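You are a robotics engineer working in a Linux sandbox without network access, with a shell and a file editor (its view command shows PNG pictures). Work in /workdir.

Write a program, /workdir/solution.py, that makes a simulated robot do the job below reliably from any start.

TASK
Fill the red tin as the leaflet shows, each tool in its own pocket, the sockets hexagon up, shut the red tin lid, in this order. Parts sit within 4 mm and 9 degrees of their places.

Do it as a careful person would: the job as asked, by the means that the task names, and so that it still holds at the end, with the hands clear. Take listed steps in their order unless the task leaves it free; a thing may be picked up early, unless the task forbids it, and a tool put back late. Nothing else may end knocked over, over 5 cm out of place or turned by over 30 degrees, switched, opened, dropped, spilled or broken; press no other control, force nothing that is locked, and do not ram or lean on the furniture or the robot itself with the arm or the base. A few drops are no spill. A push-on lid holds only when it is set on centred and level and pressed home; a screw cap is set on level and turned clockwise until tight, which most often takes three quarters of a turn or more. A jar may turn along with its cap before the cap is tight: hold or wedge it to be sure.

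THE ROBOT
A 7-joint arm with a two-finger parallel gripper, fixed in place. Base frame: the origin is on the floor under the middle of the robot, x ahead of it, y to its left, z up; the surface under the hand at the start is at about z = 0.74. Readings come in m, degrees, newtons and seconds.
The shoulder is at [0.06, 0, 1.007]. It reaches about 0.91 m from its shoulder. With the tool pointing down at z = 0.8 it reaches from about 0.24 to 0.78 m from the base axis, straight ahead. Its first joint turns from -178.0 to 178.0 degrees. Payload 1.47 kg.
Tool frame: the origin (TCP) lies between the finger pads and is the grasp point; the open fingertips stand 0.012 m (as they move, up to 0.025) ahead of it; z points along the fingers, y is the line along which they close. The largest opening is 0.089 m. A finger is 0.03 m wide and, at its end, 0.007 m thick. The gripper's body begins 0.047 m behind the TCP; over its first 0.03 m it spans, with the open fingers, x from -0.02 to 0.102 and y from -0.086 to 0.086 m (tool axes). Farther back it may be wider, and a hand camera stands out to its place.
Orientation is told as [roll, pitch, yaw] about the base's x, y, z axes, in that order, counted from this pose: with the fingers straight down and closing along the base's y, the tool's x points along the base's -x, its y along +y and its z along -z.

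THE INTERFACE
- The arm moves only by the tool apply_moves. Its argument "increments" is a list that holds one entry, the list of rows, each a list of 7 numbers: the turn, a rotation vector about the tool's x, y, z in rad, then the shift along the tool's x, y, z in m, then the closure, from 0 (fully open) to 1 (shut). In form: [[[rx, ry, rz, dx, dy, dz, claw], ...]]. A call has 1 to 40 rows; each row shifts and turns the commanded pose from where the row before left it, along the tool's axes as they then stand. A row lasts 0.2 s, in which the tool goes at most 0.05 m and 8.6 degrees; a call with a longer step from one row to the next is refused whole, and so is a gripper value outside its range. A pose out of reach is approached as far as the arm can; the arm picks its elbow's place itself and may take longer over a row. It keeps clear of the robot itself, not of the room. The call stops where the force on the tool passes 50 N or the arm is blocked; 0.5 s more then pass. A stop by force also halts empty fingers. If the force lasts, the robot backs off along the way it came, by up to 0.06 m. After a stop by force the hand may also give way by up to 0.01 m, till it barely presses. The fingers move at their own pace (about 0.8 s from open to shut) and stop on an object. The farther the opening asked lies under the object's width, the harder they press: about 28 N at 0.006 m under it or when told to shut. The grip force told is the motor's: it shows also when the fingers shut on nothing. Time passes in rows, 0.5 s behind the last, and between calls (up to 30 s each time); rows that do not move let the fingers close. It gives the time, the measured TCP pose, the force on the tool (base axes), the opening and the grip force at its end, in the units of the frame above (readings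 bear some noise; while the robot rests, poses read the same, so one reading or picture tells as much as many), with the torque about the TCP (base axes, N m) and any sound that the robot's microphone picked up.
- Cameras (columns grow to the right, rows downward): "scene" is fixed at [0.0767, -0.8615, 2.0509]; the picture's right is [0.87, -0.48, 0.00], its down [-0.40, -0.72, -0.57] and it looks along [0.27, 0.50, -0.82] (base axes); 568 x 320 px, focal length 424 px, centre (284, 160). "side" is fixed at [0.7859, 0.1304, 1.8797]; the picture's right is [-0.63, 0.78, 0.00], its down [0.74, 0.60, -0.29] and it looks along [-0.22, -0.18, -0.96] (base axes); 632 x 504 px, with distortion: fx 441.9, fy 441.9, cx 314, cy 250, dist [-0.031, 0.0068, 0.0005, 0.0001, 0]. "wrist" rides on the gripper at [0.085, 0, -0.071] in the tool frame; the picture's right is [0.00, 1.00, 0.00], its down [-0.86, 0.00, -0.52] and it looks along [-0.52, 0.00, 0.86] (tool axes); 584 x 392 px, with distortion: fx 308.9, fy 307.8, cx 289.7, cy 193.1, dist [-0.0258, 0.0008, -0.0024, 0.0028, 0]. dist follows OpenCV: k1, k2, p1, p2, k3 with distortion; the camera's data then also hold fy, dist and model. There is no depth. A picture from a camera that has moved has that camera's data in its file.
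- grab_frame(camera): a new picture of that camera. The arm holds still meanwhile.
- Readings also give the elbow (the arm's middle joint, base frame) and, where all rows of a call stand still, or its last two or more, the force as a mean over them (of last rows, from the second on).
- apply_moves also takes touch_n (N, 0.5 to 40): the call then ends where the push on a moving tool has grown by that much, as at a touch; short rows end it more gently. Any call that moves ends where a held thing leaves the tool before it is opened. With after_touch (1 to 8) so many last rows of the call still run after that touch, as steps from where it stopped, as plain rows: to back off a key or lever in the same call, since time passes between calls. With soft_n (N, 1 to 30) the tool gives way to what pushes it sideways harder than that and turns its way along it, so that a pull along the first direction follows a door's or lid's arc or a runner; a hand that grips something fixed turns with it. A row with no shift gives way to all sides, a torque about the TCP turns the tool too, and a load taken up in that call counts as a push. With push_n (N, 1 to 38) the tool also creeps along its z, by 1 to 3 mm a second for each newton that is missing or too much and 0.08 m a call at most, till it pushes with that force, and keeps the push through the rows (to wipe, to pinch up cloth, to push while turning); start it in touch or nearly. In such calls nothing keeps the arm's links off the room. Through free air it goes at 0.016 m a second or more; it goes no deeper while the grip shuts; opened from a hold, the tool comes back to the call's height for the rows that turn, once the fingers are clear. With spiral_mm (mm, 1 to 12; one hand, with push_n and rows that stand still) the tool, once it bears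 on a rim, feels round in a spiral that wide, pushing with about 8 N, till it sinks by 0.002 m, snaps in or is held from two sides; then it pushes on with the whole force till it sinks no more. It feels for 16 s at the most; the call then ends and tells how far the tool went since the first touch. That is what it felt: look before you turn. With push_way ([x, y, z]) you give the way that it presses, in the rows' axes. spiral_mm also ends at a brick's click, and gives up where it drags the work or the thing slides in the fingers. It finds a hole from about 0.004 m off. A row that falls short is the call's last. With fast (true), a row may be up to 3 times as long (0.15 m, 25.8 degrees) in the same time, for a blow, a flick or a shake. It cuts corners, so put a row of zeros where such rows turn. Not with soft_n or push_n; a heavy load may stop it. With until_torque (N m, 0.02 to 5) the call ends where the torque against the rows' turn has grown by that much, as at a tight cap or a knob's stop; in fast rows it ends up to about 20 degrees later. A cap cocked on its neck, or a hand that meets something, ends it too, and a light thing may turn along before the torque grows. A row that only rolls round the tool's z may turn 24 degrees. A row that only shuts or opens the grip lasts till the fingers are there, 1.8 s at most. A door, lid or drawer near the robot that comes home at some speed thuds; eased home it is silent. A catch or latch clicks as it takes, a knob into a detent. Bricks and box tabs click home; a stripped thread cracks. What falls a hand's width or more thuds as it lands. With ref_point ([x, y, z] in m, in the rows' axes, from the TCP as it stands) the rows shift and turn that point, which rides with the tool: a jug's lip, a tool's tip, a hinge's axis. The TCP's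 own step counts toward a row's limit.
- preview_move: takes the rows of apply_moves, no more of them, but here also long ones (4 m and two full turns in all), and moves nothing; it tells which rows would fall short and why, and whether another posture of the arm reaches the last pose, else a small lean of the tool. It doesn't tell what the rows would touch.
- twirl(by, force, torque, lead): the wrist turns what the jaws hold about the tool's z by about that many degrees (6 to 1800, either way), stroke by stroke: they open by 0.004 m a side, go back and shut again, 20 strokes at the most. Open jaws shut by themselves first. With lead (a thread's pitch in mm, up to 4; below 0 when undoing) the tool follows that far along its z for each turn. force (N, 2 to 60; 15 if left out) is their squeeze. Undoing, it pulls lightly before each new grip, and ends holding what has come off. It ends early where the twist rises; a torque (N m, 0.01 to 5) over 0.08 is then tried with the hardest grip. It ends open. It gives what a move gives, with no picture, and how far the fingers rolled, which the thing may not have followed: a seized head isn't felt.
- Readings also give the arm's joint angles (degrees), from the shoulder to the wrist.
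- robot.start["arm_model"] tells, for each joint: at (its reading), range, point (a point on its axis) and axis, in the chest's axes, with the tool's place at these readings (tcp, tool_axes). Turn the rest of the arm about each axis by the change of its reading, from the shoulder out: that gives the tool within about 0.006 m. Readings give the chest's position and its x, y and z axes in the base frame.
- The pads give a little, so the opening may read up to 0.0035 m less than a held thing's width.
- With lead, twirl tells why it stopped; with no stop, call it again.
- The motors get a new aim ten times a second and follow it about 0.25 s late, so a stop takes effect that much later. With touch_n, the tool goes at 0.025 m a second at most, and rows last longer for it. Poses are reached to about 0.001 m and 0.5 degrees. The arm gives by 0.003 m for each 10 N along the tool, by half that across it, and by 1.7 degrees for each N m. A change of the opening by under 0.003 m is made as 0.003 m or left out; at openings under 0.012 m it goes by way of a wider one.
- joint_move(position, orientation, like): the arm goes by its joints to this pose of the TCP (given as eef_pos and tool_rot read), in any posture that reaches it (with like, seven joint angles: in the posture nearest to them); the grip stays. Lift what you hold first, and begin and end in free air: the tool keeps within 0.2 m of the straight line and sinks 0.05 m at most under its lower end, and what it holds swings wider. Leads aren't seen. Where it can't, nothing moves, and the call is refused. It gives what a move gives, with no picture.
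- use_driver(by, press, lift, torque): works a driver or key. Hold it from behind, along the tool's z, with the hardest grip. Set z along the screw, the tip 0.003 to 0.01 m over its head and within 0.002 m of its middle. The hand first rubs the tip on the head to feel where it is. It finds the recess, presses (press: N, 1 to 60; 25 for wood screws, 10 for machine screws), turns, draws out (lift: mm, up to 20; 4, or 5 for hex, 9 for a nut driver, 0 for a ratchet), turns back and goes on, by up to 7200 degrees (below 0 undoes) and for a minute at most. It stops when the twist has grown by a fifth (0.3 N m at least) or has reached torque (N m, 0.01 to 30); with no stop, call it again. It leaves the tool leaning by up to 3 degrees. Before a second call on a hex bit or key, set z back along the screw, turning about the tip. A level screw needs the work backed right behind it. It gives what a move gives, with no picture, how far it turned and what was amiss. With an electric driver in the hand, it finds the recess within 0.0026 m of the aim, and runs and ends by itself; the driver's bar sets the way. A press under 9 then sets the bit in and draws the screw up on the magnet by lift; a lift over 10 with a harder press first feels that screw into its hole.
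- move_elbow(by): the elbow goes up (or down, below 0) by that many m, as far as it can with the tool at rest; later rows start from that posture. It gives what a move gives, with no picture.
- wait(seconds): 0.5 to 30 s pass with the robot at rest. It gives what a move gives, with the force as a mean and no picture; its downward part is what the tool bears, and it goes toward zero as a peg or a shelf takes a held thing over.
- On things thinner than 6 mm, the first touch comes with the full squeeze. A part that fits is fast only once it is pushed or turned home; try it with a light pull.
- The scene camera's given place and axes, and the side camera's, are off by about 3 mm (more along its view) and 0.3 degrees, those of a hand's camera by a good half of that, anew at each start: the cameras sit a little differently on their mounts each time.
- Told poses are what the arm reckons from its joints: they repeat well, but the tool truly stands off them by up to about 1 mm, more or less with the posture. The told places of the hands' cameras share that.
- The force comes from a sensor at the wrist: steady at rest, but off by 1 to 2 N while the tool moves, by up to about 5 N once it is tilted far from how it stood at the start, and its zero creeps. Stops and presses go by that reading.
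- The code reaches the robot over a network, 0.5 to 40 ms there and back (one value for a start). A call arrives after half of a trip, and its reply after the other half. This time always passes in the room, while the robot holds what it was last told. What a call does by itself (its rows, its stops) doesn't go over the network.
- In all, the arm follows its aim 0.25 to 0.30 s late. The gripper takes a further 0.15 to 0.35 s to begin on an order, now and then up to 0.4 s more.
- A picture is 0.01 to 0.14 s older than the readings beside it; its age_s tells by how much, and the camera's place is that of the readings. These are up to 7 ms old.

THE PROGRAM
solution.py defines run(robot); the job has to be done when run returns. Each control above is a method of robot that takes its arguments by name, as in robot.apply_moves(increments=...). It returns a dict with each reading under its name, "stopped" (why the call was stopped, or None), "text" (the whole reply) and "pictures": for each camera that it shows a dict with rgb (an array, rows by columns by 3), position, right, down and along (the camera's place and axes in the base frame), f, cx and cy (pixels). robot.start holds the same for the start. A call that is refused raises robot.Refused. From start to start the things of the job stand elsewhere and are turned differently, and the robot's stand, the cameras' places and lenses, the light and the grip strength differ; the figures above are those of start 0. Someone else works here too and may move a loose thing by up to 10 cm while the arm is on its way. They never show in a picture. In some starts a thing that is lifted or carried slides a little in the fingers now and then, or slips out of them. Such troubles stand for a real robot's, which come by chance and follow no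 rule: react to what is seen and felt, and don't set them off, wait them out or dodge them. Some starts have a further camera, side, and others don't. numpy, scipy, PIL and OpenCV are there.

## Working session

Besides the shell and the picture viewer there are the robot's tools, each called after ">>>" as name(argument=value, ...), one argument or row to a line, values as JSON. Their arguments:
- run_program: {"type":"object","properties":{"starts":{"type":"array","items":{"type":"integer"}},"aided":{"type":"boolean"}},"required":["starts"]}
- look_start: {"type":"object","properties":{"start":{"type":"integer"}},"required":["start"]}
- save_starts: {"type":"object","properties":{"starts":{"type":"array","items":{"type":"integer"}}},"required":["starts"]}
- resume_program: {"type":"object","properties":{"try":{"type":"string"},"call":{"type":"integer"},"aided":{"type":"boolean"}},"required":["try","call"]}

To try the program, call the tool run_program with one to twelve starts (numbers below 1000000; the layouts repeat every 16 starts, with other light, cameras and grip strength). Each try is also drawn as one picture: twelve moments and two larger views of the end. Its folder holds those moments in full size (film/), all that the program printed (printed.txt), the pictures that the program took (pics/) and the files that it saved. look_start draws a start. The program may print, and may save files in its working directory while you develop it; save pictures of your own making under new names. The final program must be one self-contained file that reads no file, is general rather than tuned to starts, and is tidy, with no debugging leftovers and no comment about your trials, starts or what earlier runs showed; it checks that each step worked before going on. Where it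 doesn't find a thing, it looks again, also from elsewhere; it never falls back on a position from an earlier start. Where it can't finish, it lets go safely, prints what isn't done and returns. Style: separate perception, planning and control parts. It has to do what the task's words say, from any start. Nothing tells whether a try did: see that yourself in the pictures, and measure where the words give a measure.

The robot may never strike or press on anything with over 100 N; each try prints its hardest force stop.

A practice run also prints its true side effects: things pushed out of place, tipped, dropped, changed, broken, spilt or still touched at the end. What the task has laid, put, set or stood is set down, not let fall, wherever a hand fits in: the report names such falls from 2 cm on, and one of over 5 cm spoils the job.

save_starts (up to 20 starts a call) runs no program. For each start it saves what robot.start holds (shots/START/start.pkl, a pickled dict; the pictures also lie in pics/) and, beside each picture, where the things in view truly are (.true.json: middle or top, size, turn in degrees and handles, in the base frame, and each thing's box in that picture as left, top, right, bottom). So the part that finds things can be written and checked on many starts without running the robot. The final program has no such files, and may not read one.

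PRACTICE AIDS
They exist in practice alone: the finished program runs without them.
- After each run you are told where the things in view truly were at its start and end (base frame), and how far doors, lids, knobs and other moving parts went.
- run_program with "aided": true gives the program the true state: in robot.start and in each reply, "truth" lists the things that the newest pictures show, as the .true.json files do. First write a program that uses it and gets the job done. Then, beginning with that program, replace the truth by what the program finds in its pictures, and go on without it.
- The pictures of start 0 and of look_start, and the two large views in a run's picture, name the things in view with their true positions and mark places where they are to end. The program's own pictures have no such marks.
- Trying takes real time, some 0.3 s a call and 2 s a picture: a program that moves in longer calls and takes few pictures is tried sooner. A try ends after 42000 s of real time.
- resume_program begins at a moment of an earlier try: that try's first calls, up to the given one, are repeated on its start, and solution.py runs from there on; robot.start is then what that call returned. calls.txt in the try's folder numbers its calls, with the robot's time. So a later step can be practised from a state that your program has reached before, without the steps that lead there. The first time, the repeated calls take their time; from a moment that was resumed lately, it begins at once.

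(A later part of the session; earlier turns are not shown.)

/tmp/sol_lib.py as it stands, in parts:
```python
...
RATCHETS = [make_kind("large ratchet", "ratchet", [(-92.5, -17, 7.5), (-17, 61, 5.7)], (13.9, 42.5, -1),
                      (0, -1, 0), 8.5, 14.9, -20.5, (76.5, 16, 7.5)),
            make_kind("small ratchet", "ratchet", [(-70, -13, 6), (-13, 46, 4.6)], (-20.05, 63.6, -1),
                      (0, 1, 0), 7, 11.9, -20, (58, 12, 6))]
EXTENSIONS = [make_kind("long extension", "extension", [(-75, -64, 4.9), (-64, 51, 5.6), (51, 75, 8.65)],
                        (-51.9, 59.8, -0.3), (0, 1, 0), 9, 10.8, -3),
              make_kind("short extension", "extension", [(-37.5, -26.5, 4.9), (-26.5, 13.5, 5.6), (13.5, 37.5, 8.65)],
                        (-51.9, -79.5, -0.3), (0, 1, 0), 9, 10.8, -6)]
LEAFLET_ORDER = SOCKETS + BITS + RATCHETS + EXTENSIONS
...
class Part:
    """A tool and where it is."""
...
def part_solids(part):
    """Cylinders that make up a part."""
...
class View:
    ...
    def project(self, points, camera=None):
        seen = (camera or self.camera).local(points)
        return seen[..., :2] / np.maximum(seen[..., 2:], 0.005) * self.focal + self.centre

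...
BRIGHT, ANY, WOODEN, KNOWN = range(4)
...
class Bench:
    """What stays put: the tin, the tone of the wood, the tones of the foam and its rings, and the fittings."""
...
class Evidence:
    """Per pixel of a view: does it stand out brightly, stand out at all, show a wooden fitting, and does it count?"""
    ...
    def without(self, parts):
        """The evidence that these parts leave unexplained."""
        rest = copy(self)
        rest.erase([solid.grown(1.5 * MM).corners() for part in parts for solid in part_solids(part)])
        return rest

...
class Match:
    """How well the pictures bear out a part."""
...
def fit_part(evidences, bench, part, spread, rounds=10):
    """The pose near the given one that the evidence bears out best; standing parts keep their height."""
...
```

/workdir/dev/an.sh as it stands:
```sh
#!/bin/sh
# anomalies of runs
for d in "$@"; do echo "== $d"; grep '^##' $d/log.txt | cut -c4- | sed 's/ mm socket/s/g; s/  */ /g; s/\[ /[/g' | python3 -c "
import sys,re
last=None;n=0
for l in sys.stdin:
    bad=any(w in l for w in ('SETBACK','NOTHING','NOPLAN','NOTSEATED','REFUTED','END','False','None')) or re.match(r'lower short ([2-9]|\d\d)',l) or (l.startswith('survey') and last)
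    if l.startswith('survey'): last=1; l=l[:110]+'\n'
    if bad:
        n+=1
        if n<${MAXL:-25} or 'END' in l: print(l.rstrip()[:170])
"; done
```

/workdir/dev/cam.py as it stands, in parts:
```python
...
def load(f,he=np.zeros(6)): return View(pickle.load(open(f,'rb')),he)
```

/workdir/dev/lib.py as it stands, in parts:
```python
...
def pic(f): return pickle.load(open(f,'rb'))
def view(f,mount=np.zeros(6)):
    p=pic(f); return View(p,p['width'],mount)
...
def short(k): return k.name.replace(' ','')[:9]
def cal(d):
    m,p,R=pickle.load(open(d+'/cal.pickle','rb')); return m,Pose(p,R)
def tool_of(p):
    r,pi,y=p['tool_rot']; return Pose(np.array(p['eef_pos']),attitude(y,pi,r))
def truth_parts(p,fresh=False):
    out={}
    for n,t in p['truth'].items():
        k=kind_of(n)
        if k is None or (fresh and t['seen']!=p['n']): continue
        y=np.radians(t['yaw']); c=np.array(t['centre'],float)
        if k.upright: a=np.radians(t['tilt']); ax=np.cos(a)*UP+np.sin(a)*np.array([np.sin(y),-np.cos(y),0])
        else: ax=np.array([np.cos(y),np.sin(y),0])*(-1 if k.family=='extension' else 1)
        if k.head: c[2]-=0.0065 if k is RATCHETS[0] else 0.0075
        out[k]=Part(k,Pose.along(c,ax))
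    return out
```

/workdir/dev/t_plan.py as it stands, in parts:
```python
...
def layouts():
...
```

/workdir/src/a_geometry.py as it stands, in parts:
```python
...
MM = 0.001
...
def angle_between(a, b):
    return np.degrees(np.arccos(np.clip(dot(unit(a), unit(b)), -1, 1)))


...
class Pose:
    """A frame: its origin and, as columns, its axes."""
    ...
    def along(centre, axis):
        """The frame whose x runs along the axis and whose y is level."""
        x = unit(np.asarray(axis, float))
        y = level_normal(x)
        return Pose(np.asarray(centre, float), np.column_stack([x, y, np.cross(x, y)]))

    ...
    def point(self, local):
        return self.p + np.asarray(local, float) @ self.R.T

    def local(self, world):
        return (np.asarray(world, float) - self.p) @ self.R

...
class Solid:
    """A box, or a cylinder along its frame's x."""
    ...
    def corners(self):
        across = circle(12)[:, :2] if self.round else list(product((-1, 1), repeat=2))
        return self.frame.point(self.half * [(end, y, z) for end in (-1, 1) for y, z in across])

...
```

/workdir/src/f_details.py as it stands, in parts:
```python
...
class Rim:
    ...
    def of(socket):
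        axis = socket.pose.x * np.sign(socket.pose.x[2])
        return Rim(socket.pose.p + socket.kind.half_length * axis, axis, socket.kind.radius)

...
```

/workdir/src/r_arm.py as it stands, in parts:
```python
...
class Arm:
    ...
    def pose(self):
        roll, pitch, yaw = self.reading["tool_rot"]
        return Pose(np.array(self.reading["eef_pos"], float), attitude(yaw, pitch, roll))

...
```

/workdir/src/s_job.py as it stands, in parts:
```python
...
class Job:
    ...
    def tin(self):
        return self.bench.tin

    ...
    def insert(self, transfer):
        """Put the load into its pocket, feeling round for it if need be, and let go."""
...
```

```bash
cd /workdir && MAXL=60 dev/an.sh runs/015_start53; grep '^##' runs/015_start53/log.txt | cut -c4-200 | sed 's/ mm socket/s/g; s/  */ /g; s/\[ /[/g' | head -70; ls runs/015_start53 | tr '\n' ' ' | head -c 3000
```

```text
== runs/015_start53
confirm REFUTED 19s [-127.2 223.9 -14.3] ax [0.0, 0.0, 1.0] | true 17s e [19.8 56.3 -0.7] yaw 173.0 tilt 0 23.3/0.5
SETBACK 19mmsocke the tool is no longer where it was seen call 185 pic 62 ['pick_up', 'put_away', '_put2', 'fill']
study 3 views NOTHING at [-127.2 223.9 -14.3]
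survey 18 loose, 18 missing, rough: long exte[12 -294]; large rat[25 -199]; small rat[14 -252]; short ext[1 -4
lower short 9.1
in_its_seat NOTSEATED checkseat small ratchet [-20. 63.6 -1. ] ax [-0.0, 1.0, 0.0] | true small ratchet e [-0. 1.1 -8.4] yaw 90.0 tilt 0
survey 3 loose, 3 missing, rough: long exte[12 -294]; short ext[1 -419]; small rat[-20 65] (6s)
lower short 6.8
in_its_seat NOTSEATED checkseat small ratchet [-20. 63.6 -1. ] ax [-0.0, 1.0, 0.0] | true small ratchet e [-0. 0.1 -8.4] yaw 90.0 tilt 0
survey 3 loose, 3 missing, rough: long exte[12 -294]; short ext[1 -419]; small rat[-19 64] (6s)
in_its_seat NOTSEATED checkseat small ratchet [-20. 63.6 -1. ] ax [-0.0, 1.0, 0.0] | true small ratchet e [-0. 0.1 -8.4] yaw 90.0 tilt 0
survey 3 loose, 3 missing, rough: long exte[12 -294]; short ext[1 -419]; small rat[-19 64] (6s)
in_its_seat NOTSEATED checkseat small ratchet [-20. 63.6 -1. ] ax [-0.0, 1.0, 0.0] | true small ratchet e [-1. 0.1 -8.4] yaw 90.0 tilt 0
survey 3 loose, 3 missing, rough: long exte[12 -294]; short ext[1 -419]; small rat[-19 64] (6s)
in_its_seat NOTSEATED checkseat small ratchet [-20. 63.6 -1. ] ax [-0.0, 1.0, 0.0] | true small ratchet e [-0. 1.1 -8.4] yaw 90.0 tilt 0
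survey 3 loose, 3 missing, rough: long exte[12 -294]; short ext[1 -419]; small rat[-19 64] (5s)
lower short 6.7
in_its_seat NOTSEATED checkseat small ratchet [-20. 63.6 -1. ] ax [-0.0, 1.0, 0.0] | true small ratchet e [-0. 0.1 -8.4] yaw 90.0 tilt 0
survey 3 loose, 3 missing, rough: long exte[12 -294]; short ext[1 -419]; small rat[-20 64] (5s)
in_its_seat NOTSEATED checkseat small ratchet [-20. 63.6 -1. ] ax [-0.0, 1.0, 0.0] | true small ratchet e [-0. 1.1 -8.4] yaw 90.0 tilt 0
survey 3 loose, 3 missing, rough: long exte[12 -294]; short ext[1 -419]; small rat[-20 64] (7s)
in_its_seat NOTSEATED checkseat small ratchet [-20. 63.6 -1. ] ax [-0.0, 1.0, 0.0] | true small ratchet e [-0. 1.1 -8.4] yaw 90.0 tilt 0
survey 3 loose, 3 missing, rough: long exte[12 -294]; short ext[1 -419]; small rat[-20 63] (7s)
lower short 7.0
in_its_seat NOTSEATED checkseat small ratchet [-20. 63.6 -1. ] ax [-0.0, 1.0, 0.0] | true small ratchet e [-0. 0.1 -8.4] yaw 90.0 tilt 0
survey 3 loose, 3 missing, rough: long exte[12 -294]; short ext[1 -419]; small rat[-20 64] (6s)
in_its_seat NOTSEATED checkseat small ratchet [-20. 63.6 -1. ] ax [-0.0, 1.0, 0.0] | true small ratchet e [-0. 1.1 -8.4] yaw 90.0 tilt 0
survey 3 loose, 3 missing, rough: long exte[12 -294]; short ext[1 -419]; small rat[-20 64] (6s)
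lower short 6.1
in_its_seat NOTSEATED checkseat small ratchet [-20. 63.6 -1. ] ax [-0.0, 1.0, 0.0] | true small ratchet e [-0. -0.9 -8.4] yaw 90.0 tilt 0
survey 3 loose, 3 missing, rough: long exte[12 -294]; short ext[1 -419]; small rat[-20 64] (6s)
in_its_seat NOTSEATED checkseat small ratchet [-20. 63.6 -1. ] ax [-0.0, 1.0, 0.0] | true small ratchet e [-1. 0.1 -8.4] yaw 90.0 tilt 0
in_its_seat NOTSEATED checkseat small ratchet [-20. 63.6 -1. ] ax [-0.0, 1.0, 0.0] | true small ratchet e [-1. 0.1 -8.4] yaw 90.0 tilt 0
survey 1 loose, 1 missing, rough: small rat[-20 64] (6s)
in_its_seat NOTSEATED checkseat small ratchet [-20. 63.6 -1. ] ax [-0.0, 1.0, 0.0] | true small ratchet e [-0. 0.1 -8.4] yaw 90.0 tilt 0
survey 1 loose, 1 missing, rough: small rat[-19 63] (7s)
in_its_seat NOTSEATED checkseat small ratchet [-20. 63.6 -1. ] ax [-0.0, 1.0, 0.0] | true small ratchet e [-0. 1.1 -8.4] yaw 90.0 tilt 0
survey 1 loose, 1 missing, rough: small rat[-20 64] (6s)
in_its_seat NOTSEATED checkseat small ratchet [-20. 63.6 -1. ] ax [-0.0, 1.0, 0.0] | true small ratchet e [-0. 1.1 -8.4] yaw 90.0 tilt 0
survey 1 loose, 1 missing, rough: small rat[-20 64] (7s)
in_its_seat NOTSEATED checkseat small ratchet [-20. 63.6 -1. ] ax [-0.0, 1.0, 0.0] | true small ratchet e [-0. 1.1 -8.4] yaw 90.0 tilt 0
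survey 1 loose, 1 missing, rough: small rat[-20 63] (6s)
lower short 6.4
in_its_seat NOTSEATED checkseat small ratchet [-20. 63.6 -1. ] ax [-0.0, 1.0, 0.0] | true small ratchet e [-0. 0.1 -8.4] yaw 90.0 tilt 0
survey 1 loose, 1 missing, rough: small rat[-20 64] (6s)
in_its_seat NOTSEATED checkseat small ratchet [-20. 63.6 -1. ] ax [-0.0, 1.0, 0.0] | true small ratchet e [-0. 1.1 -8.4] yaw 90.0 tilt 0
survey 1 loose, 1 missing, rough: small rat[-20 64] (6s)
in_its_seat NOTSEATED checkseat small ratchet [-20. 63.6 -1. ] ax [-0.0, 1.0, 0.0] | true small ratchet e [-0. 1.1 -8.4] yaw 90.0 tilt 0
survey 1 loose, 1 missing, rough: small rat[-20 64] (6s)
lower short 6.6
in_its_seat NOTSEATED checkseat small ratchet [-20. 63.6 -1. ] ax [-0.0, 1.0, 0.0] | true small ratchet e [-0. -0.9 -8.4] yaw 90.0 tilt 0
survey 1 loose, 1 missing, rough: small rat[-20 64] (7s)
in_its_seat NOTSEATED checkseat small ratchet [-20. 63.6 -1. ] ax [-0.0, 1.0, 0.0] | true small ratchet e [-1. 0.1 -8.4] yaw 90.0 tilt 0
survey 1 loose, 1 missing, rough: small rat[-19 64] (7s)
in_its_seat NOTSEATED checkseat small ratchet [-20. 63.6 -1. ] ax [-0.0, 1.0, 0.0] | true small ratchet e [-0. 0.1 -8.4] yaw 90.0 tilt 0
survey 1 loose, 1 missing, rough: small rat[-20 64] (6s)
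in_its_seat NOTSEATED checkseat small ratchet [-20. 63.6 -1. ] ax [-0.0, 1.0, 0.0] | true small ratchet e [-0. 1.1 -8.4] yaw 90.0 tilt 0
survey 1 loose, 1 missing, rough: small rat[-20 63] (6s)
lower short 6.6
END 2129 calls 706 pics 3604.8 s
calibrate mount [-1. -0. 0.6 0.9 -1.8 -1.8] tin [555. -131.5 769.2] misfit 0.08 
feel_foam 0.7686306184391236 
calibrate mount [-1. -0.4 1.2 0.6 -1.7 -1.6] tin [555. -131.5 768.6] misfit 0.09 
survey 19 loose, 19 missing, rough: long exte[12 -294]; large rat[25 -199]; small rat[14 -252]; short ext[1 -419]; 22 mm soc[192 248]; 12 mm soc[118 390]; 19 mm soc[-127 224]; 15 mm soc[-
study 3 views 11s [34.9 167.9 -2.3] ax [0.0, 0.0, 1.0] | true 11s e [-0.1 0.4 -0.7] yaw 178.0 tilt 0 14.3/0.2 14.3/0.2 14.5/0.1 
study 3 views 17s [-147.2 167.5 -14.3] ax [0.0, 0.0, 1.0] | true 17s e [-0.2 -0. -0.7] yaw 173.0 tilt 0 21.5/0.1 19.3/1.5 20.7/0.4 
study 3 views 15s [82. 183. -2.3] ax [0.0, 0.0, 1.0] | true 15s e [0. 0.5 -0.7] yaw 34.0 tilt 0 18.6/0.2 17.8/0.7 19.2/0.1 
study 3 views 19s [-127.2 223.9 -14.3] ax [0.0, 0.0, 1.0] | true 19s e [-0.2 0.3 -0.7] yaw 122.0 tilt 0 23.9/0.1 21.5/0.8 23.3/0.5 
study 3 views 22s [192.1 246.8 -2.3] ax [0.0, 0.0, 1.0] | true 22s e [0.1 0.2 -0.7] yaw -102.0 tilt 0 27.4/0.2 25.4/1.2 27.6/0.3 
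study 3 views 13s [-24. 255. -2.3] ax [0.0, 0.0, 1.0] | true 13s e [0. 0.4 -0.7] yaw -173.0 tilt 0 16.4/0.2 15.6/0.8 16.4/0.1 
study 3 views 10s [-55.8 266.9 -2.3] ax [0.0, 0.0, 1.0] | true 10s e [0.2 0.4 -0.7] yaw -90.0 tilt 0 13.3/0.1 12.3/0.2 13.1/0.1 
study 3 views 14s [-128.1 307.5 -14.3] ax [0.0, 0.0, 1.0] | true 14s e [-0.1 -0.1 -0.7] yaw 33.0 tilt 0 17.6/0.1 15.8/1.0 17.6/0.2 
study 4 views 12s [117.9 389.6 -20.8] ax [0.03, 1.0, 0.0] | true 12s e [-0.1 0.1 -1.1] yaw -1.0 tilt 90 
plan_step VIA 12s pick [-91. 0. 0.] place [-90. -0. 0.] w 17.8 o 29.8 goal [70. 300. -8.4] 
confirm 12s [117.9 389.6 -20.8] ax [0.03, 1.0, 0.0] | true 12s e [-0.1 0.1 -1.1] yaw -1.0 tilt 90 
lower short -0.6 
study 4 views 12s [71.1 300.5 -8.7] ax [0.02, 1.0, 0.0] | true 12s e [0.1 -0. -1.1] yaw 0.0 tilt 90 
plan_step VIA 12s pick [-91. -38. 0.] place [-90. 52. -0.] w 17.9 o 29.9 goal [70. 300. -2.3] 
confirm 12s [71.1 300.5 -8.7] ax [0.02, 1.0, 0.0] | true 12s e [0.1 -0. -1.1] yaw 0.0 tilt 90 
lower short 0.8 
study 3 views 12s [69.9 298.9 -2.3] ax [0.0, 0.0, 1.0] | true 12s e [-0.1 0.3 -0.7] yaw -31.0 tilt 0 15.4/0.1 15.6/0.6 15.6/0.1 
plan_step SEAT 22s pick [-90. 0. 0.] place [-90. 0. 0.] w 29.8 o 41.8 goal [57.9 119.7 3. ] 
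confirm 22s [191.8 247.6 -2.3] ax [0.0, 0.0, 1.0] | true 22s e [-0.2 1.1 -0.7] yaw -102.0 tilt 0 27.0/0.5 
relocate_tin [0. 0. 0.] 
lower short -0.5 
in_its_seat checkseat 22s [57.9 119.7 3. ] ax [0.0, 0.0, 1.0] | true 22s e [-0.1 0.2 -0.4] yaw -102.0 tilt 0 
plan_step SEAT 19s pick [90. 0. 0.] place [90. 0. 0.] w 26.2 o 38.2 goal [57.9 81.9 3. ] 
confirm REFUTED 19s [-127.2 223.9 -14.3] ax [0.0, 0.0, 1.0] | true 17s e [19.8 56.3 -0.7] yaw 173.0 tilt 0 23.3/0.5 
SETBACK 19mmsocke the tool is no longer where it was seen call 185 pic 62 ['pick_up', 'put_away', '_put2', 'fill']
study 3 views NOTHING at [-127.2 223.9 -14.3] 
survey 18 loose, 18 missing, rough: long exte[12 -294]; large rat[25 -199]; small rat[14 -252]; short ext[1 -419]; red bit[137 335]; red bit[137 275]; red bit[137 245]; red bit[137 305]; r
study 3 views 19s [-195.2 261. -14.3] ax [0.0, 0.0, 1.0] | true 19s e [-0.2 0.5 -0.7] yaw 124.0 tilt 0 23.4/0.5 21.4/1.1 23.2/0.5 
plan_step SEAT 19s pick [-90. 0. 0.] place [-90. 0. 0.] w 26.2 o 38.2 goal [57.9 81.9 3. ] 
confirm 19s [-195.1 260.8 -14.3] ax [0.0, 0.0, 1.0] | true 19s e [-0.1 0.3 -0.7] yaw 124.0 tilt 0 24.1/0.2 
relocate_tin [0. 0. 0.] 
lower short -0.4 
in_its_seat checkseat 19s [57.9 81.9 3. ] ax [0.0, 0.0, 1.0] | true 19s e [-1.1 -0.6 -0.4] yaw 123.0 tilt 0 
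plan_step SEAT 17s pick [90. 0. 0.] place [90. 0. 0.] w 23.8 o 35.8 goal [57.9 47.2 3. ] 
confirm 17s [-147.4 168.1 -14.3] ax [0.0, 0.0, 1.0] | true 17s e [-0.4 0.5 -0.7] yaw 173.0 tilt 0 21.5/0.1 
relocate_tin [-0.2 0.2 -0.1] 
lower short -0.3 
in_its_seat checkseat 17s [57.9 47.2 3. ] ax [0.0, 0.0, 1.0] | true 17s e [-0.1 -0.3 -0.4] yaw 173.0 tilt 0 
plan_step SEAT 15s pick [90. 0. 0.] place [90. 0. 0.] w 21.5 o 33.5 goal [57.9 14.9 3. ] 
confirm 15s [81.6 182.9 -2.3] ax [0.0, 0.0, 1.0] | true 15s e [-0.4 0.3 -0.7] yaw 34.0 tilt 0 19.2/0.1 
relocate_tin [-0.2 0. 0. ] 
lower short -0.4 
in_its_seat checkseat 15s [57.9 14.9 3. ] ax [0.0, 0.0, 1.0] | true 15s e [-1.1 0.4 -0.4] yaw 33.0 tilt 0 
plan_step SEAT 14s pick [-90. 0. 0.] place [-90. 0. 0.] w 20.2 o 32.2 goal [57.9 -15.6 3. ] 
confirm 14s [-128.2 307.3 -14.3] ax [0.0, 0.0, 1.0] | true 14s e [-0.2 -0.2 -0.7] yaw 33.0 tilt 0 18.1/0.1 
relocate_tin [0.2 -0.1 0.2] 
lower short -0.8 
in_its_seat checkseat 14s [57.9 -15.6 3. ] ax [0.0, 0.0, 1.0] | true 14s e [-1.1 -0.1 -0.4] yaw 33.0 tilt 0 
plan_step SEAT 13s pick [165. 0. 0.] place [90. 0. 0.] w 18.9 o 30.9 goal [57.9 -44.8 3. ] 
confirm 13s [-24.2 254.7 -2.3] ax [0.0, 0.0, 1.0] | true 13s e [-0.2 0.2 -0.7] yaw -173.0 tilt 0 16.2/0.4 
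relocate_tin [-0.4 0.2 -0.5] 
lower short 0.1 
in_its_seat checkseat 13s [57.9 -44.8 3. ] ax [0.0, 0.0, 1.0] | true 13s e [-0.1 -0.3 -0.4] yaw 112.0 tilt 0 
plan_step SEAT 12s pick [90. 0. 0.] place [90. 0. 0.] w 17.9 o 29.9 goal [57.9 -72.9 3. ] 
confirm 12s [69.5 298.8 -2.3] ax [0.0, 0.0, 1.0] | true 12s e [-0.5 0.3 -0.7] yaw -31.0 tilt 0 15.5/0.1 
relocate_tin [-0.4 0. -0.6] 
lower short 0.1 
in_its_seat checkseat 12s [57.9 -72.9 3. ] ax [0.0, 0.0, 1.0] | true 12s e [-0.1 0.6 -0.4] yaw -31.0 tilt 0 
plan_step SEAT 11s pick [90. 0. 0.] place [90. 0. 0.] w 17.1 o 29.1 goal [57.9 -100.1 3. ] 
confirm 11s [34.6 167.8 -2.3] ax [0.0, 0.0, 1.0] | true 11s e [-0.4 0.2 -0.7] yaw 178.0 tilt 0 14.5/0.1 
relocate_tin [-0.3 0.1 -0.5] 
lower short 0.1 
in_its_seat checkseat 11s [57.9 -100.1 3. ] ax [0.0, 0.0, 1.0] | true 11s e [-0.1 -0.6 -0.4] yaw 178.0 tilt 0 
plan_step SEAT 10s pick [90. 0. 0.] place [90. 0. 0.] w 16.3 o 28.3 goal [57.9 -126.4 3. ] 
confirm 10s [-56.4 266.8 -2.3] ax [0.0, 0.0, 1.0] | true 10s e [-0.4 0.3 -0.7] yaw -90.0 tilt 0 13.5/0.1 
relocate_tin [-0.5 0.3 -0.8] 
001_none_getbearings.pkl 002_none_getbearings.pkl 003_none_getbearings.pkl 004_none_getbearings.pkl 005_none_getbearings.pkl 006_none_getbearings.pkl 007_22mmsocke_survey.pkl 008_22mmsocke_survey.pkl 009_22mmsocke_survey.pkl 010_22mmsocke_survey.pkl 011_22mmsocke_survey.pkl 012_22mmsocke_survey.pkl 013_22mmsocke_survey.pkl 014_22mmsocke_survey.pkl 015_22mmsocke_survey.pkl 016_22mmsocke_survey.pkl 017_22mmsocke_survey.pkl 018_22mmsocke_survey.pkl 019_22mmsocke_survey.pkl 020_22mmsocke_survey.pkl 021_22mmsocke_study.pkl 022_22mmsocke_study.pkl 023_22mmsocke_study.pkl 024_22mmsocke_study.pkl 025_22mmsocke_study.pkl 026_22mmsocke_study.pkl 027_22mmsocke_study.pkl 028_22mmsocke_study.pkl 029_22mmsocke_study.pkl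 030_22mmsocke_study.pkl 031_22mmsocke_study.pkl 032_22mmsocke_study.pkl 033_22mmsocke_study.pkl 034_22mmsocke_study.pkl 035_22mmsocke_study.pkl 036_22mmsocke_study.pkl 037_22mmsocke_study.pkl 038_22mmsocke_study.pkl 039_22mmsocke_study.pkl 040_22mmsocke_study.pkl 041_22mmsocke_study.pkl 042_22mmsocke_study.pkl 043_22mmsocke_study.pkl 044_22mmsocke_study.pkl 045_22mmsocke_study.pkl 046_22mmsocke_study.pkl 047_22mmsocke_study.pkl 048_22mmsocke_study.pkl 049_22mmsocke_pickup.pkl 050_22mmsocke_study.pkl 051_22mmsocke_study.pkl 052_22mmsocke_study.pkl 053_22mmsocke_study.pkl 054_22mmsocke_pickup.pkl 055_22mmsocke_study.pkl 056_22mmsocke_study.pkl 057_22mmsocke_study.pkl 058_22mmsocke_pickup.pkl 059_22mmsocke_insert.pkl 060_22mmsocke_checkseat.pkl 061_22mmsocke_checkseat.pkl 062_19mmsocke_pickup.pkl 063_19mmsocke_study.pkl 064_19mmsocke_study.pkl 065_19mmsocke_study.pkl 066_19mmsocke_survey.pkl 067_19mmsocke_survey.pkl 068_19mmsocke_survey.pkl 069_19mmsocke_survey.pkl 070_19mmsocke_survey.pkl 071_19mmsocke_survey.pkl 072_19mmsocke_survey.pkl 073_19mmsocke_survey.pkl 074_19mmsocke_survey.pkl 075_19mmsocke_survey.pkl 076_19mmsocke_survey.pkl 077_19mmsocke_survey.pkl 078_19mmsocke_survey.pkl 079_19mmsocke_survey.pkl 080_19mmsocke_study.pkl 081_19mmsocke_study.pkl 082_19mmsocke_study.pkl 083_19mmsocke_pickup.pkl 084_19mmsocke_insert.pkl 085_19mmsocke_checkseat.pkl 086_19mmsocke_checkseat.pkl 087_17mmsocke_pickup.pkl 088_17mmsocke_insert.pkl 089_17mmsocke_checkseat.pkl 090_17mmsocke_checkseat.pkl 091_15mmsocke_pickup.pkl 092_15mmsocke_insert.pkl 093_15mmsocke_checkseat.pkl 094_15mmsocke_checkseat.pkl 095_14mmsocke_pickup.pkl 096_14mmsocke_insert.pkl 097_14mmsocke_checkseat.pkl 098_14mmsocke_checkseat.pkl 099_13mmsocke_pickup.pkl 100_13mmsocke_insert.pkl 101_13mmsocke_checkseat.pkl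 102_13mmsocke_checkseat.pkl 103_12mmsocke_pickup.pkl 104_12mmsocke_insert.pkl 105_12mmsocke_checkseat.pkl 106_12mmsocke_checkseat.pkl 107_11mmsocke_pickup.pkl 108_11mmsocke_insert.pkl 109_11mmsocke_checkseat.pkl 110_11mmsocke_checkseat.pkl 111_10mmsocke_pickup.pkl 112_10mmsocke_insert.pkl 113_10mmsocke_checkseat.pkl 114_10mmsocke_checkseat.pkl 115_redbit_study.pkl 116_redbit_study.pkl 117_redbit_study.pkl 118_redbit_study.pkl 119_redbit_study.pkl 120_redbit_study.pkl 121_redbit_
```

```bash
cd /workdir && python3 - <<'E'
import re
s=open('dev/lib.py').read()
s=s.replace('''def cal(d):
    m,p,R=pickle.load(open(d+'/cal.pickle','rb')); return m,Pose(p,R)
''','''def cal(d):
    m,p,R=pickle.load(open(d+'/cal.pickle','rb'))[:3]; return m,Pose(p,R)
def bench_of(d):
    m,p,R,wood,tints,fit=pickle.load(open(d+'/cal.pickle','rb'))
    return m,Bench(Pose(p,R),wood,tints,tuple(Solid(Pose(a,b),c) for a,b,c in fit))
KINDS={k.name:k for k in LEAFLET_ORDER}
def parts_of(p): return [Part(KINDS[n],Pose.along(c,x)) for n,c,x in p['parts']]
def pf(d,n): return glob.glob(f'{d}/{n:03d}_*.pkl')[0]
def draw(img,v,part,col=(0,255,0),k=1):
    for s in part_solids(part):
        cv2.polylines(img,[cv2.convexHull(np.round((v.project(s.corners())+.5)*k-.5).astype(np.int32))],True,col,1)
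def up(img,k): return cv2.resize(np.ascontiguousarray(img),None,fx=k,fy=k,interpolation=cv2.INTER_CUBIC).clip(0,255).astype(np.uint8)
def crop(img,v,p,half,k=1):
    x,y=np.round(v.project(p)*k).astype(int); h=half*k
    return np.pad(img,((4*h,4*h),(4*h,4*h),(0,0)))[y+3*h:y+5*h,x+3*h:x+5*h]
def evimg(e): return (np.dstack([e.maps[...,BRIGHT],e.maps[...,ANY],0.4*e.maps[...,KNOWN]])*255).clip(0,255).astype(np.uint8)
def save(img,f='/tmp/o.png'): cv2.imwrite(f,np.ascontiguousarray(img[...,::-1]).astype(np.uint8))
''')
open('dev/lib.py','w').write(s)
E
cat > dev/t_seat.py <<'E'
from lib import *
for d in ('runs/015_start53','runs/015_start52'):
  m,b=bench_of(d)
  for tag,kind in (('smallratc',RATCHETS[1]),('largeratc',RATCHETS[0]),('longexten',EXTENSIONS[0]),('shortexte',EXTENSIONS[1])):
    fs=sorted(glob.glob(d+f'/*_{tag}_checkseat.pkl'))[:4]
    for i in range(0,len(fs),2):
        vs=[view(f,m) for f in fs[i:i+2]]; others=[q for q in parts_of(pic(fs[i])) if q.kind is not kind]
        seated=Part(kind,b.tin@kind.seat); ev=[Evidence(v,b).without(others) for v in vs]
        mt=fit_part(ev,b,seated,2*MM); m0=Match.of(ev,seated)
        print(d,tag,round(mt.quality,2),round(m0.quality,2),round(mt.views,2),b.tin.local(mt.part.pose.p)*1e3,angle_between(mt.part.pose.x,seated.pose.x).round(1))
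        if i==0 and tag=='smallratc' and '53' in d:
            rows=[]
            for v,e in zip(vs,ev):
                a=v.rgb.astype(np.uint8).copy(); c=evimg(e); draw(c,v,mt.part,(255,0,0)); rows.append(np.hstack([a,c]))
            save(np.vstack(rows))
E
python3 dev/t_seat.py
```

```text
runs/015_start53 smallratc 0.88 0.85 1.26 [-18.11  63.67  -4.4 ] 0.5
runs/015_start53 smallratc 0.82 0.81 1.29 [-18.76  63.78  -4.61] 1.2
runs/015_start53 largeratc 0.68 0.63 1.18 [15.56 41.56 -2.72] 0.3
runs/015_start53 longexten 0.84 0.82 1.29 [-50.55  59.2   -2.09] 0.8
runs/015_start53 shortexte 0.83 0.75 1.52 [-49.72 -79.09  -1.92] 1.5
runs/015_start53 shortexte 0.75 0.67 0.74 [-50.08 -78.19  -2.54] 4.2
runs/015_start52 smallratc 0.85 0.84 1.31 [-19.03  64.5   -4.46] 0.6
runs/015_start52 smallratc 0.83 0.78 1.31 [-17.71  64.57  -4.36] 1.4
runs/015_start52 largeratc 0.7 0.66 1.2 [15.82 42.36 -2.86] 0.2
runs/015_start52 longexten 0.83 0.82 1.31 [-51.36  60.35  -2.8 ] 1.5
runs/015_start52 shortexte 0.78 0.73 1.48 [-50.18 -79.94  -1.78] 1.9
runs/015_start52 shortexte 0.83 0.8 1.19 [-51.24 -81.16  -1.65] 0.8
```

View /tmp/o.png

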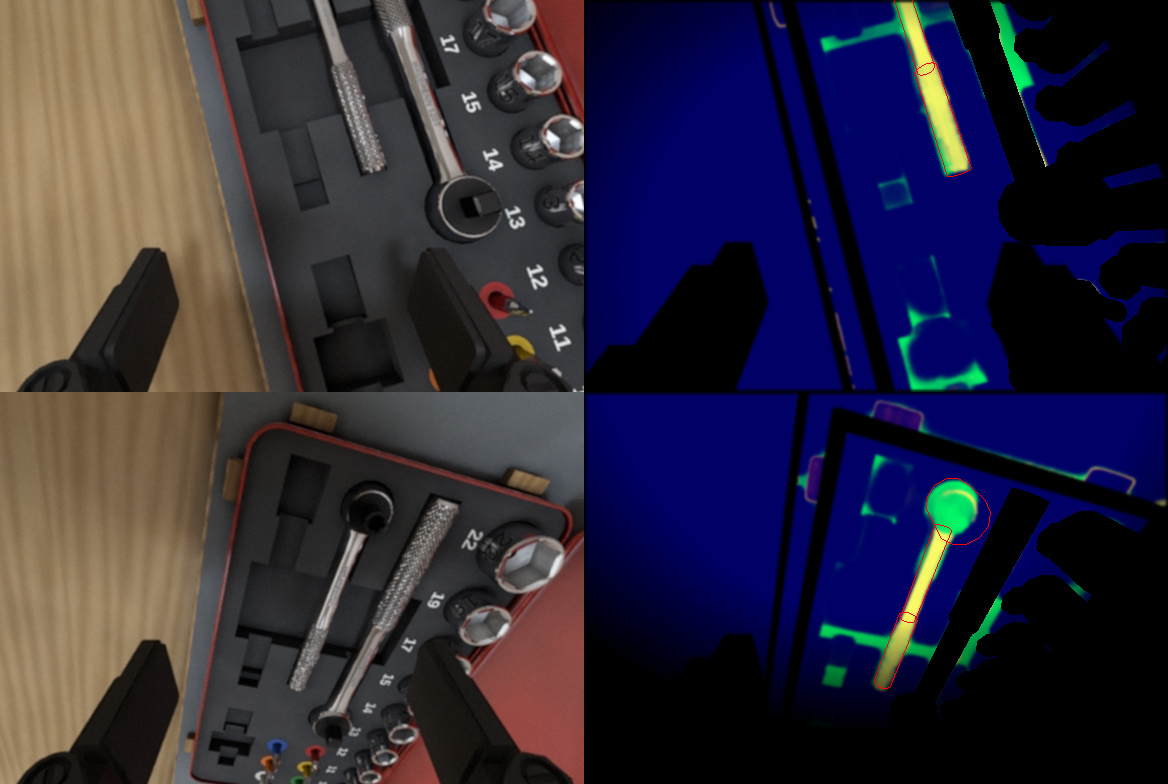

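```bash
cd /workdir && grep -E '^##|pic ' runs/015_start52/log.txt | sed 's/^## //; s/ mm socket/s/g; s/  */ /g; s/\[ /[/g' | awk '/ pic /{if($2=="pic"){printf "p%s ",$3; next}} {print}' | cut -c1-210 | head -48
```

```text
p1 p2 p3 p4 p5 p6 calibrate mount [-0.1 0.1 -2.9 -0.4 -0.2 -3.6] tin [605.7 -182. 770.3] misfit 0.05 
feel_foam 0.7698306184391236 
calibrate mount [-0.1 -0.2 -2.5 -0.7 -0.1 -3.5] tin [605.7 -182. 769.8] misfit 0.07 
p7 p8 p9 p10 p11 p12 p13 p14 p15 p16 p17 p18 p19 survey 19 loose, 19 missing, rough: large rat[25 -200]; small rat[13 -252]; long exte[-173 -252]; 19 mm soc[-30 391]; 22 mm soc[177 268]; short ext[-71 -394]; 15
p20 p21 p22 study 3 views 15s [171.1 171.2 -3.7] ax [0.0, 0.0, 1.0] | true 15s e [0.8 0.2 -0.9] yaw -169.0 tilt 0 19.0/0.8 19.8/1.7 19.0/0.1 
p23 p24 p25 study 3 views 10s [11. 178.2 -2.3] ax [0.0, 0.0, 1.0] | true 11s e [0.7 0.2 0.5] yaw -103.0 tilt 0 14.6/0.1 14.4/0.2 14.6/0.1 
p26 p27 p28 study 3 views 11s [54.1 230. -2.3] ax [0.0, 0.0, 1.0] | true 12s e [0.7 -0.1 0.5] yaw 79.0 tilt 0 15.6/0.1 15.2/0.8 15.6/0.1 
p29 p30 p31 study 3 views 17s [-112. 239.7 -14.3] ax [0.0, 0.0, 1.0] | true 17s e [0.6 -0.4 0.5] yaw 153.0 tilt 0 21.4/0.2 18.4/2.8 21.0/0.1 
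p32 p33 p34 study 3 views 22s [177. 268.4 -2.3] ax [0.0, 0.0, 1.0] | true 22s e [0.6 0.4 0.5] yaw -90.0 tilt 0 27.5/0.1 24.9/0.9 27.3/0.5 
p35 p36 p37 study 3 views 10s [-97.9 308.1 -10.6] ax [-0.16, 0.22, -0.96] | true 10s e [-1.2 3. -7.8] yaw 6.0 tilt 0 
p38 p39 p40 study 3 views 13s [-130.1 326.1 -14.3] ax [0.0, 0.0, 1.0] | true 13s e [0.5 0. 0.5] yaw -125.0 tilt 0 16.4/0.1 13.6/2.3 16.4/0.1 
p41 p42 p43 p44 study 4 views 19s [-29.7 391.1 -16.7] ax [0.02, 1.0, -0.0] | true 19s e [0.9 0. 0.2] yaw 179.0 tilt 90 
p45 p46 p47 study 3 views 14s [-106.2 408.5 -14.3] ax [0.0, 0.0, 1.0] | true 14s e [0.4 0.5 0.5] yaw 171.0 tilt 0 17.9/0.1 15.9/2.0 17.7/0.1 
plan_step VIA 10s pick [-41. -14. 4.] place [90. 60. -0.] w 16.3 o 28.3 goal [-50. 300. -9.2] 
p48 confirm REFUTED 10s [-97.9 308.1 -10.6] ax [-0.16, 0.22, -0.96] | true 10s e [-1.2 3. -7.8] yaw 6.0 tilt 0 
SETBACK 22mmsocke the tool is no longer where it was seen call 115 pic 48 ['pick_up', 'put_away', '_put2', 'fill']
p49 p50 p51 study 3 views 19s [-111.2 303.1 -11.9] ax [0.23, 0.25, 0.94] | true 10s e [-14.5 -2. -9.1] yaw 6.0 tilt 0 22.3/1.1 22.7/1.1 22.5/1.0 
plan_step VIA 19s pick [-91. -30. -0.] place [-75. 60. 0.] w 26.2 o 38.2 goal [-30. 400. -14.3] 
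p52 confirm 19s [-29.7 391.1 -16.7] ax [0.02, 1.0, -0.0] | true 19s e [0.9 0. 0.2] yaw 179.0 tilt 90 
lower short 0.0 
p53 p54 p55 study 3 views 19s [-29.9 399.7 -14.3] ax [0.0, 0.0, 1.0] | true 19s e [0.7 0.6 0.5] yaw 154.0 tilt 0 23.6/0.1 21.6/0.9 23.8/0.1 
plan_step SEAT 22s pick [-180. 6. 0.] place [105. 6. 0.] w 29.8 o 41.8 goal [57.9 119.7 3. ] 
p56 confirm 22s [177.4 268.2 -2.3] ax [0.0, 0.0, 1.0] | true 22s e [1.1 0.2 0.5] yaw -90.0 tilt 0 25.6/0.9 
p57 relocate_tin [0.7 0.3 -0.2] 
lower short -0.4 
p58 p59 in_its_seat checkseat 22s [57.9 119.7 3. ] ax [0.0, 0.0, 1.0] | true 22s e [-0.4 -0.3 0.8] yaw -165.0 tilt 0 
plan_step SEAT 19s pick [-90. 0. 0.] place [-90. 0. 0.] w 26.2 o 38.2 goal [57.9 81.9 3. ] 
p60 confirm 19s [-29.6 399.7 -14.3] ax [0.0, 0.0, 1.0] | true 19s e [0.9 0.7 0.5] yaw 154.0 tilt 0 24.1/0.1 
p61 relocate_tin [0. 0. 0.] 
lower short -0.3 
p62 p63 in_its_seat checkseat 19s [57.9 81.9 3. ] ax [0.0, 0.0, 1.0] | true 19s e [0.6 -0.1 0.8] yaw 155.0 tilt 0 
plan_step SEAT 17s pick [90. 0. 0.] place [90. 0. 0.] w 23.8 o 35.8 goal [57.9 47.2 3. ] 
p64 confirm 17s [-111.9 239.8 -14.3] ax [0.0, 0.0, 1.0] | true 17s e [0.7 -0.3 0.5] yaw 153.0 tilt 0 21.5/0.1 
p65 relocate_tin [-0. 0.4 -0.2] 
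lower short -0.2 
p66 p67 in_its_seat checkseat 17s [57.9 47.2 3. ] ax [0.0, 0.0, 1.0] | true 17s e [0.6 -0.8 0.8] yaw 153.0 tilt 0 
plan_step NOPLAN 15s [171.1 171.2 -3.7] ax [0.0, 0.0, 1.0] | true 15s e [0.8 0.2 -0.9] yaw -169.0 tilt 0 
plan_step SEAT 14s pick [-90. 0. 0.] place [-90. 0. 0.] w 20.2 o 32.2 goal [57.9 -15.6 3. ] 
p68 confirm 14s [-106.1 408.5 -14.3] ax [0.0, 0.0, 1.0] | true 14s e [0.5 0.5 0.5] yaw 171.0 tilt 0 18.1/0.1 
p69 relocate_tin [0.1 0.2 0.1] 
lower short -0.3 
p70 p71 in_its_seat checkseat 14s [57.9 -15.6 3. ] ax [0.0, 0.0, 1.0] | true 14s e [0.6 -0.6 0.8] yaw 170.0 tilt 0 
plan_step SEAT 13s pick [135. 0. 0.] place [90. 0. 0.] w 18.9 o 30.9 goal [57.9 -44.8 3. ] 
p72 confirm 13s [-129.8 326.1 -14.3] ax [0.0, 0.0, 1.0] | true 13s e [0.8 0.1 0.5] yaw -125.0 tilt 0 16.6/0.1 
p73 relocate_tin [-0.4 0. -1. ] 
lower short 0.8 
p74 p75 in_its_seat checkseat 13s [57.9 -44.8 3. ] ax [0.0, 0.0, 1.0] | true 13s e [1.6 0.2 0.8] yaw -169.0 tilt 0 
plan_step SEAT 12s pick [90. 0. 0.] place [90. 0. 0.] w 17.9 o 29.9 goal [57.9 -72.9 3. ] 
```

```bash
cd /workdir && cat > dev/t_look.py <<'E'
# usage: t_look.py run u v n1 n2 ... : crops with evidence and truth
from lib import *
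d=sys.argv[1]; m,b=bench_of(d); u,v_=map(float,sys.argv[2:4]); half=int(os.environ.get('H',60)); k=int(os.environ.get('K',2))
P=b.tin.point((u*MM,v_*MM,-0.005)); cols=[]
for n in map(int,sys.argv[4:]):
    f=pf(d,n); v=view(f,m); e=Evidence(v,b); a=up(v.rgb,k); c=up(evimg(e),k)
    for q in truth_parts(pic(f),True).values(): draw(c,v,q,(255,0,0),k)
    cols.append(np.vstack([crop(a,v,P,half,k),crop(c,v,P,half,k)]))
save(np.hstack(cols))
E
H=55 python3 dev/t_look.py runs/015_start52 -97 305 35 36 37 49 50 51; cp /tmp/o.png /tmp/o1.png; H=70 python3 dev/t_look.py runs/015_start52 160 171 7 20 21 22
```

```text
(no output)
```

View /tmp/o1.png

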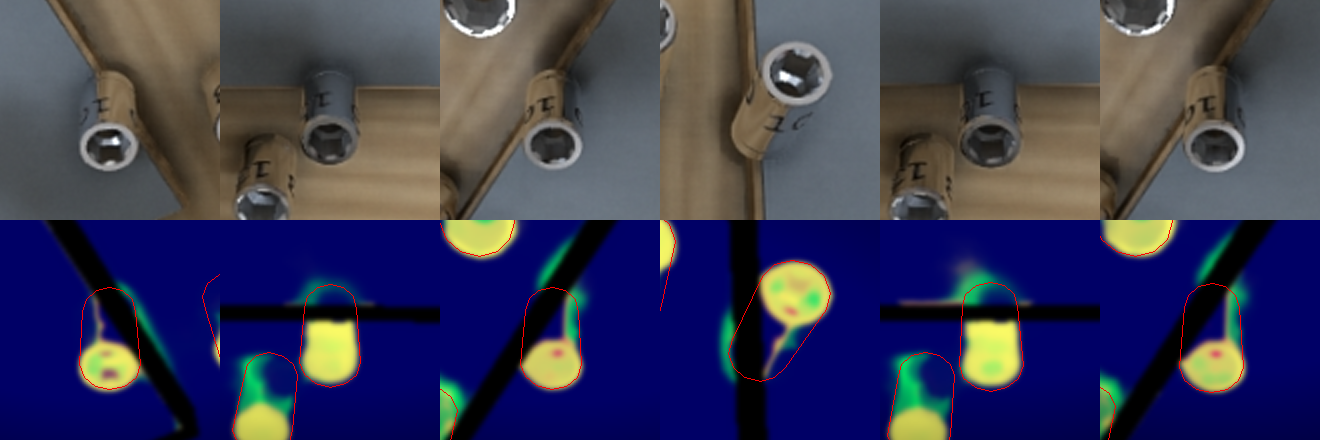

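View /tmp/o.png

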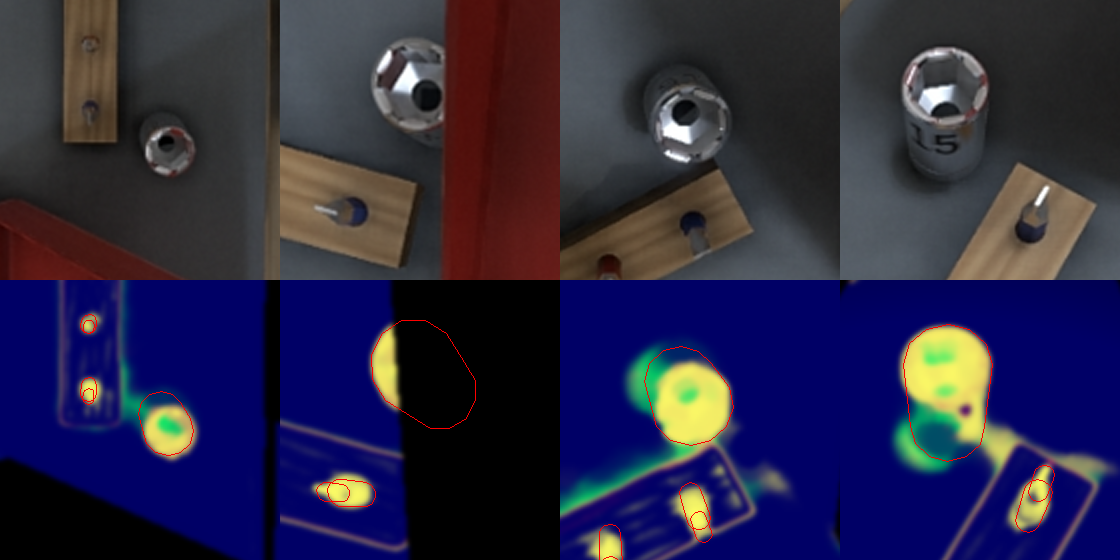

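```bash
cd /workdir && cat dev/t_plan.py dev/t_plan2.py; ls /tmp/layouts.pkl; python3 - <<'E'
import sys; sys.path.insert(0,'dev')
from lib import *
L=pickle.load(open('/tmp/layouts.pkl','rb'))
print(type(L),len(L)); k=list(L)[0] if isinstance(L,dict) else 0; print(str(L[k])[:600])
E
ls; ls shots | tr '\n' ' '
```

```text
from lib import *
def layouts():
    if os.path.exists('/tmp/layouts.pkl'): return pickle.load(open('/tmp/layouts.pkl','rb'))
    out=[]
    for d in sorted(glob.glob('runs/01[234]*')):
        m,tin=cal(d); fs=sorted(glob.glob(d+'/*_survey.pkl')+glob.glob(d+'/*_cal.pkl')); vs=[view(f,m) for f in fs]
        b=Bench(tin,wood_tone(vs,tin)); fit=find_fittings([Evidence(v,b) for v in vs],tin)
        parts={}
        for k,p in truth_parts(pic(fs[-1])).items():
            g=sorted(glob.glob(f'{d}/*{short(k)}_look.pkl'))[:4]
            if k.family=='extension' and g:
                bb=replace(b,fittings=fit); s=study([view(f,m) for f in g],bb,p.pose.p,[k],[])
                if s: p=s.part
            parts[k.name]=(p.pose.p,p.pose.x)
        out.append((d[-2:],tin.p,tin.R,[(f.frame.p,f.frame.R,f.half) for f in fit],parts))
    pickle.dump(out,open('/tmp/layouts.pkl','wb')); return out
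home=Pose(np.array([0.52,0,1.0]),attitude(180,20))
rng=np.random.default_rng(int(sys.argv[1]) if len(sys.argv)>1 else 0)
for name,p,R,fit,P in layouts():
    tin=Pose(p,R); fit=[Solid(Pose(a,b),c) for a,b,c in fit]
    parts={k:Part(k,Pose.along(*P[k.name])) for k in LEAFLET_ORDER if k.name in P}
    t0=time.time(); line=[]
    for k in list(parts):
        steps=[]
        for i in range(4):
            sc=Scene(tin,[q for j,q in parts.items() if j is not k],fit); t1=time.time()
            t=plan_step(sc,home,parts[k])
            if t is None: steps.append('FAIL'); break
            if not t.to_seat or i or np.abs(angles_of(t.pick.R)[1:]).max()>15 or np.abs(angles_of(t.place.R)[1:]).max()>15: steps.append('%s%s>%s %.0fs'%('S' if t.to_seat else 'T',angles_of(t.pick.R).round().astype(int),angles_of(t.place.R).round().astype(int),time.time()-t1))
            if i==0: at=tin.local(parts[k].pose.p)*1e3
            parts[k]=Part(k,t.goal)
            if t.to_seat: break
        if steps: line.append(f'   {k.name} {(tin.local(P[k.name][0])*1e3).round()} '+' '.join(steps))
        parts[k]=Part(k,tin@k.seat)
    print(name,len(parts),'%.0f s'%(time.time()-t0)); print('\n'.join(line))
from lib import *
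import collections
home=Pose(np.array([0.52,0,1.0]),attitude(180,20)); rng=np.random.default_rng(int(sys.argv[1])); L=pickle.load(open('/tmp/layouts.pkl','rb'))
cnt=collections.Counter()
for it in range(int(sys.argv[2])):
    name,p,R,fit,P=L[rng.integers(len(L))]; tin=Pose(p,R); fit=[Solid(Pose(a,b),c) for a,b,c in fit]
    parts={k:Part(k,Pose.along(*P[k.name])) for k in LEAFLET_ORDER if k.name in P}; ks=list(parts); i=rng.integers(len(ks)); k=ks[i]
    for j in ks[:i]: parts[j]=Part(j,tin@j.seat)
    others=[q for j,q in parts.items() if j is not k]; sc=Scene(tin,others,fit); b=Bench(tin,None,None,fit)
    for _ in range(200):
        mode=rng.choice(['stand','lie','lie','down'] if k.family=='socket' else ['lie']); a=rng.uniform(0,6.3); ax=np.array([np.cos(a),np.sin(a),0])
        c=parts[k].pose.p+rng.uniform(0,.1)*ax@turn(UP,rng.uniform(0,360)); c[2]=b.floor(c)+(k.radius if mode=='lie' else .015)
        q=Part(k,Pose.along(c,ax if mode=='lie' else UP if mode=='stand' else -UP)); B=load_balls(Part(k,q.pose)); B[:,3]-=.0005
        ends=q.pose.point([(-k.half_length,0,0),(k.half_length,0,0)])
        if np.ptp(b.floor(np.r_[ends,c[None]+k.radius*circle(6)]))==0 and Scene.gap(sc.things+[lid_solid(tin,130),leaflet_solid(tin)],[Pose(np.zeros(3),np.eye(3))],B)>0: break
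    else: continue
    at=tin.local(c)*1e3; steps=[]
    for n in range(5):
        t=plan_step(sc,home,q)
        if t is None: steps.append('FAIL'); break
        steps.append('S' if t.to_seat else 'T')
        if t.to_seat: break
        q=Part(k,t.goal) if t.part.pose.x@q.pose.x>0 else Part(k,t.goal).reversed()
    cnt[k.family,mode,''.join(steps)]+=1
    if steps[-1]!='S': print(name,k.name,mode,at.round(),ax,steps,flush=True)
for k in sorted(cnt): print(*k,cnt[k],end=' | ')
/tmp/layouts.pkl
<class 'list'> 12
('40', array([ 0.55, -0.23,  0.77]), array([[ 1.,  0.,  0.],
       [-0.,  1.,  0.],
       [ 0.,  0.,  1.]]), [(array([0.69, 0.03, 0.76]), array([[ 1., -0.,  0.],
       [ 0.,  1.,  0.],
       [ 0.,  0.,  1.]]), array([0.01, 0.09, 0.01])), (array([ 0.65, -0.43,  0.76]), array([[ 0.45, -0.89,  0.  ],
       [ 0.89,  0.45,  0.  ],
       [ 0.  ,  0.  ,  1.  ]]), array([0.01, 0.01, 0.01])), (array([ 0.61, -0.08,  0.76]), array([[ 0., -1.,  0.],
       [ 1.,  0.,  0.],
       [ 0.,  0.,  1.]]), array([0.  , 0.01, 0.01])), (array([ 0.61, -0.39,  0.76]), array([[ 0., -1.,  0.],
       [ 1.,  0.,  
__pycache__
dev
pics
runs
shots
solution.py
src
start0
view
0 1 10 11 12 13 14 15 2 3 4 5 6 7 8 9 
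```

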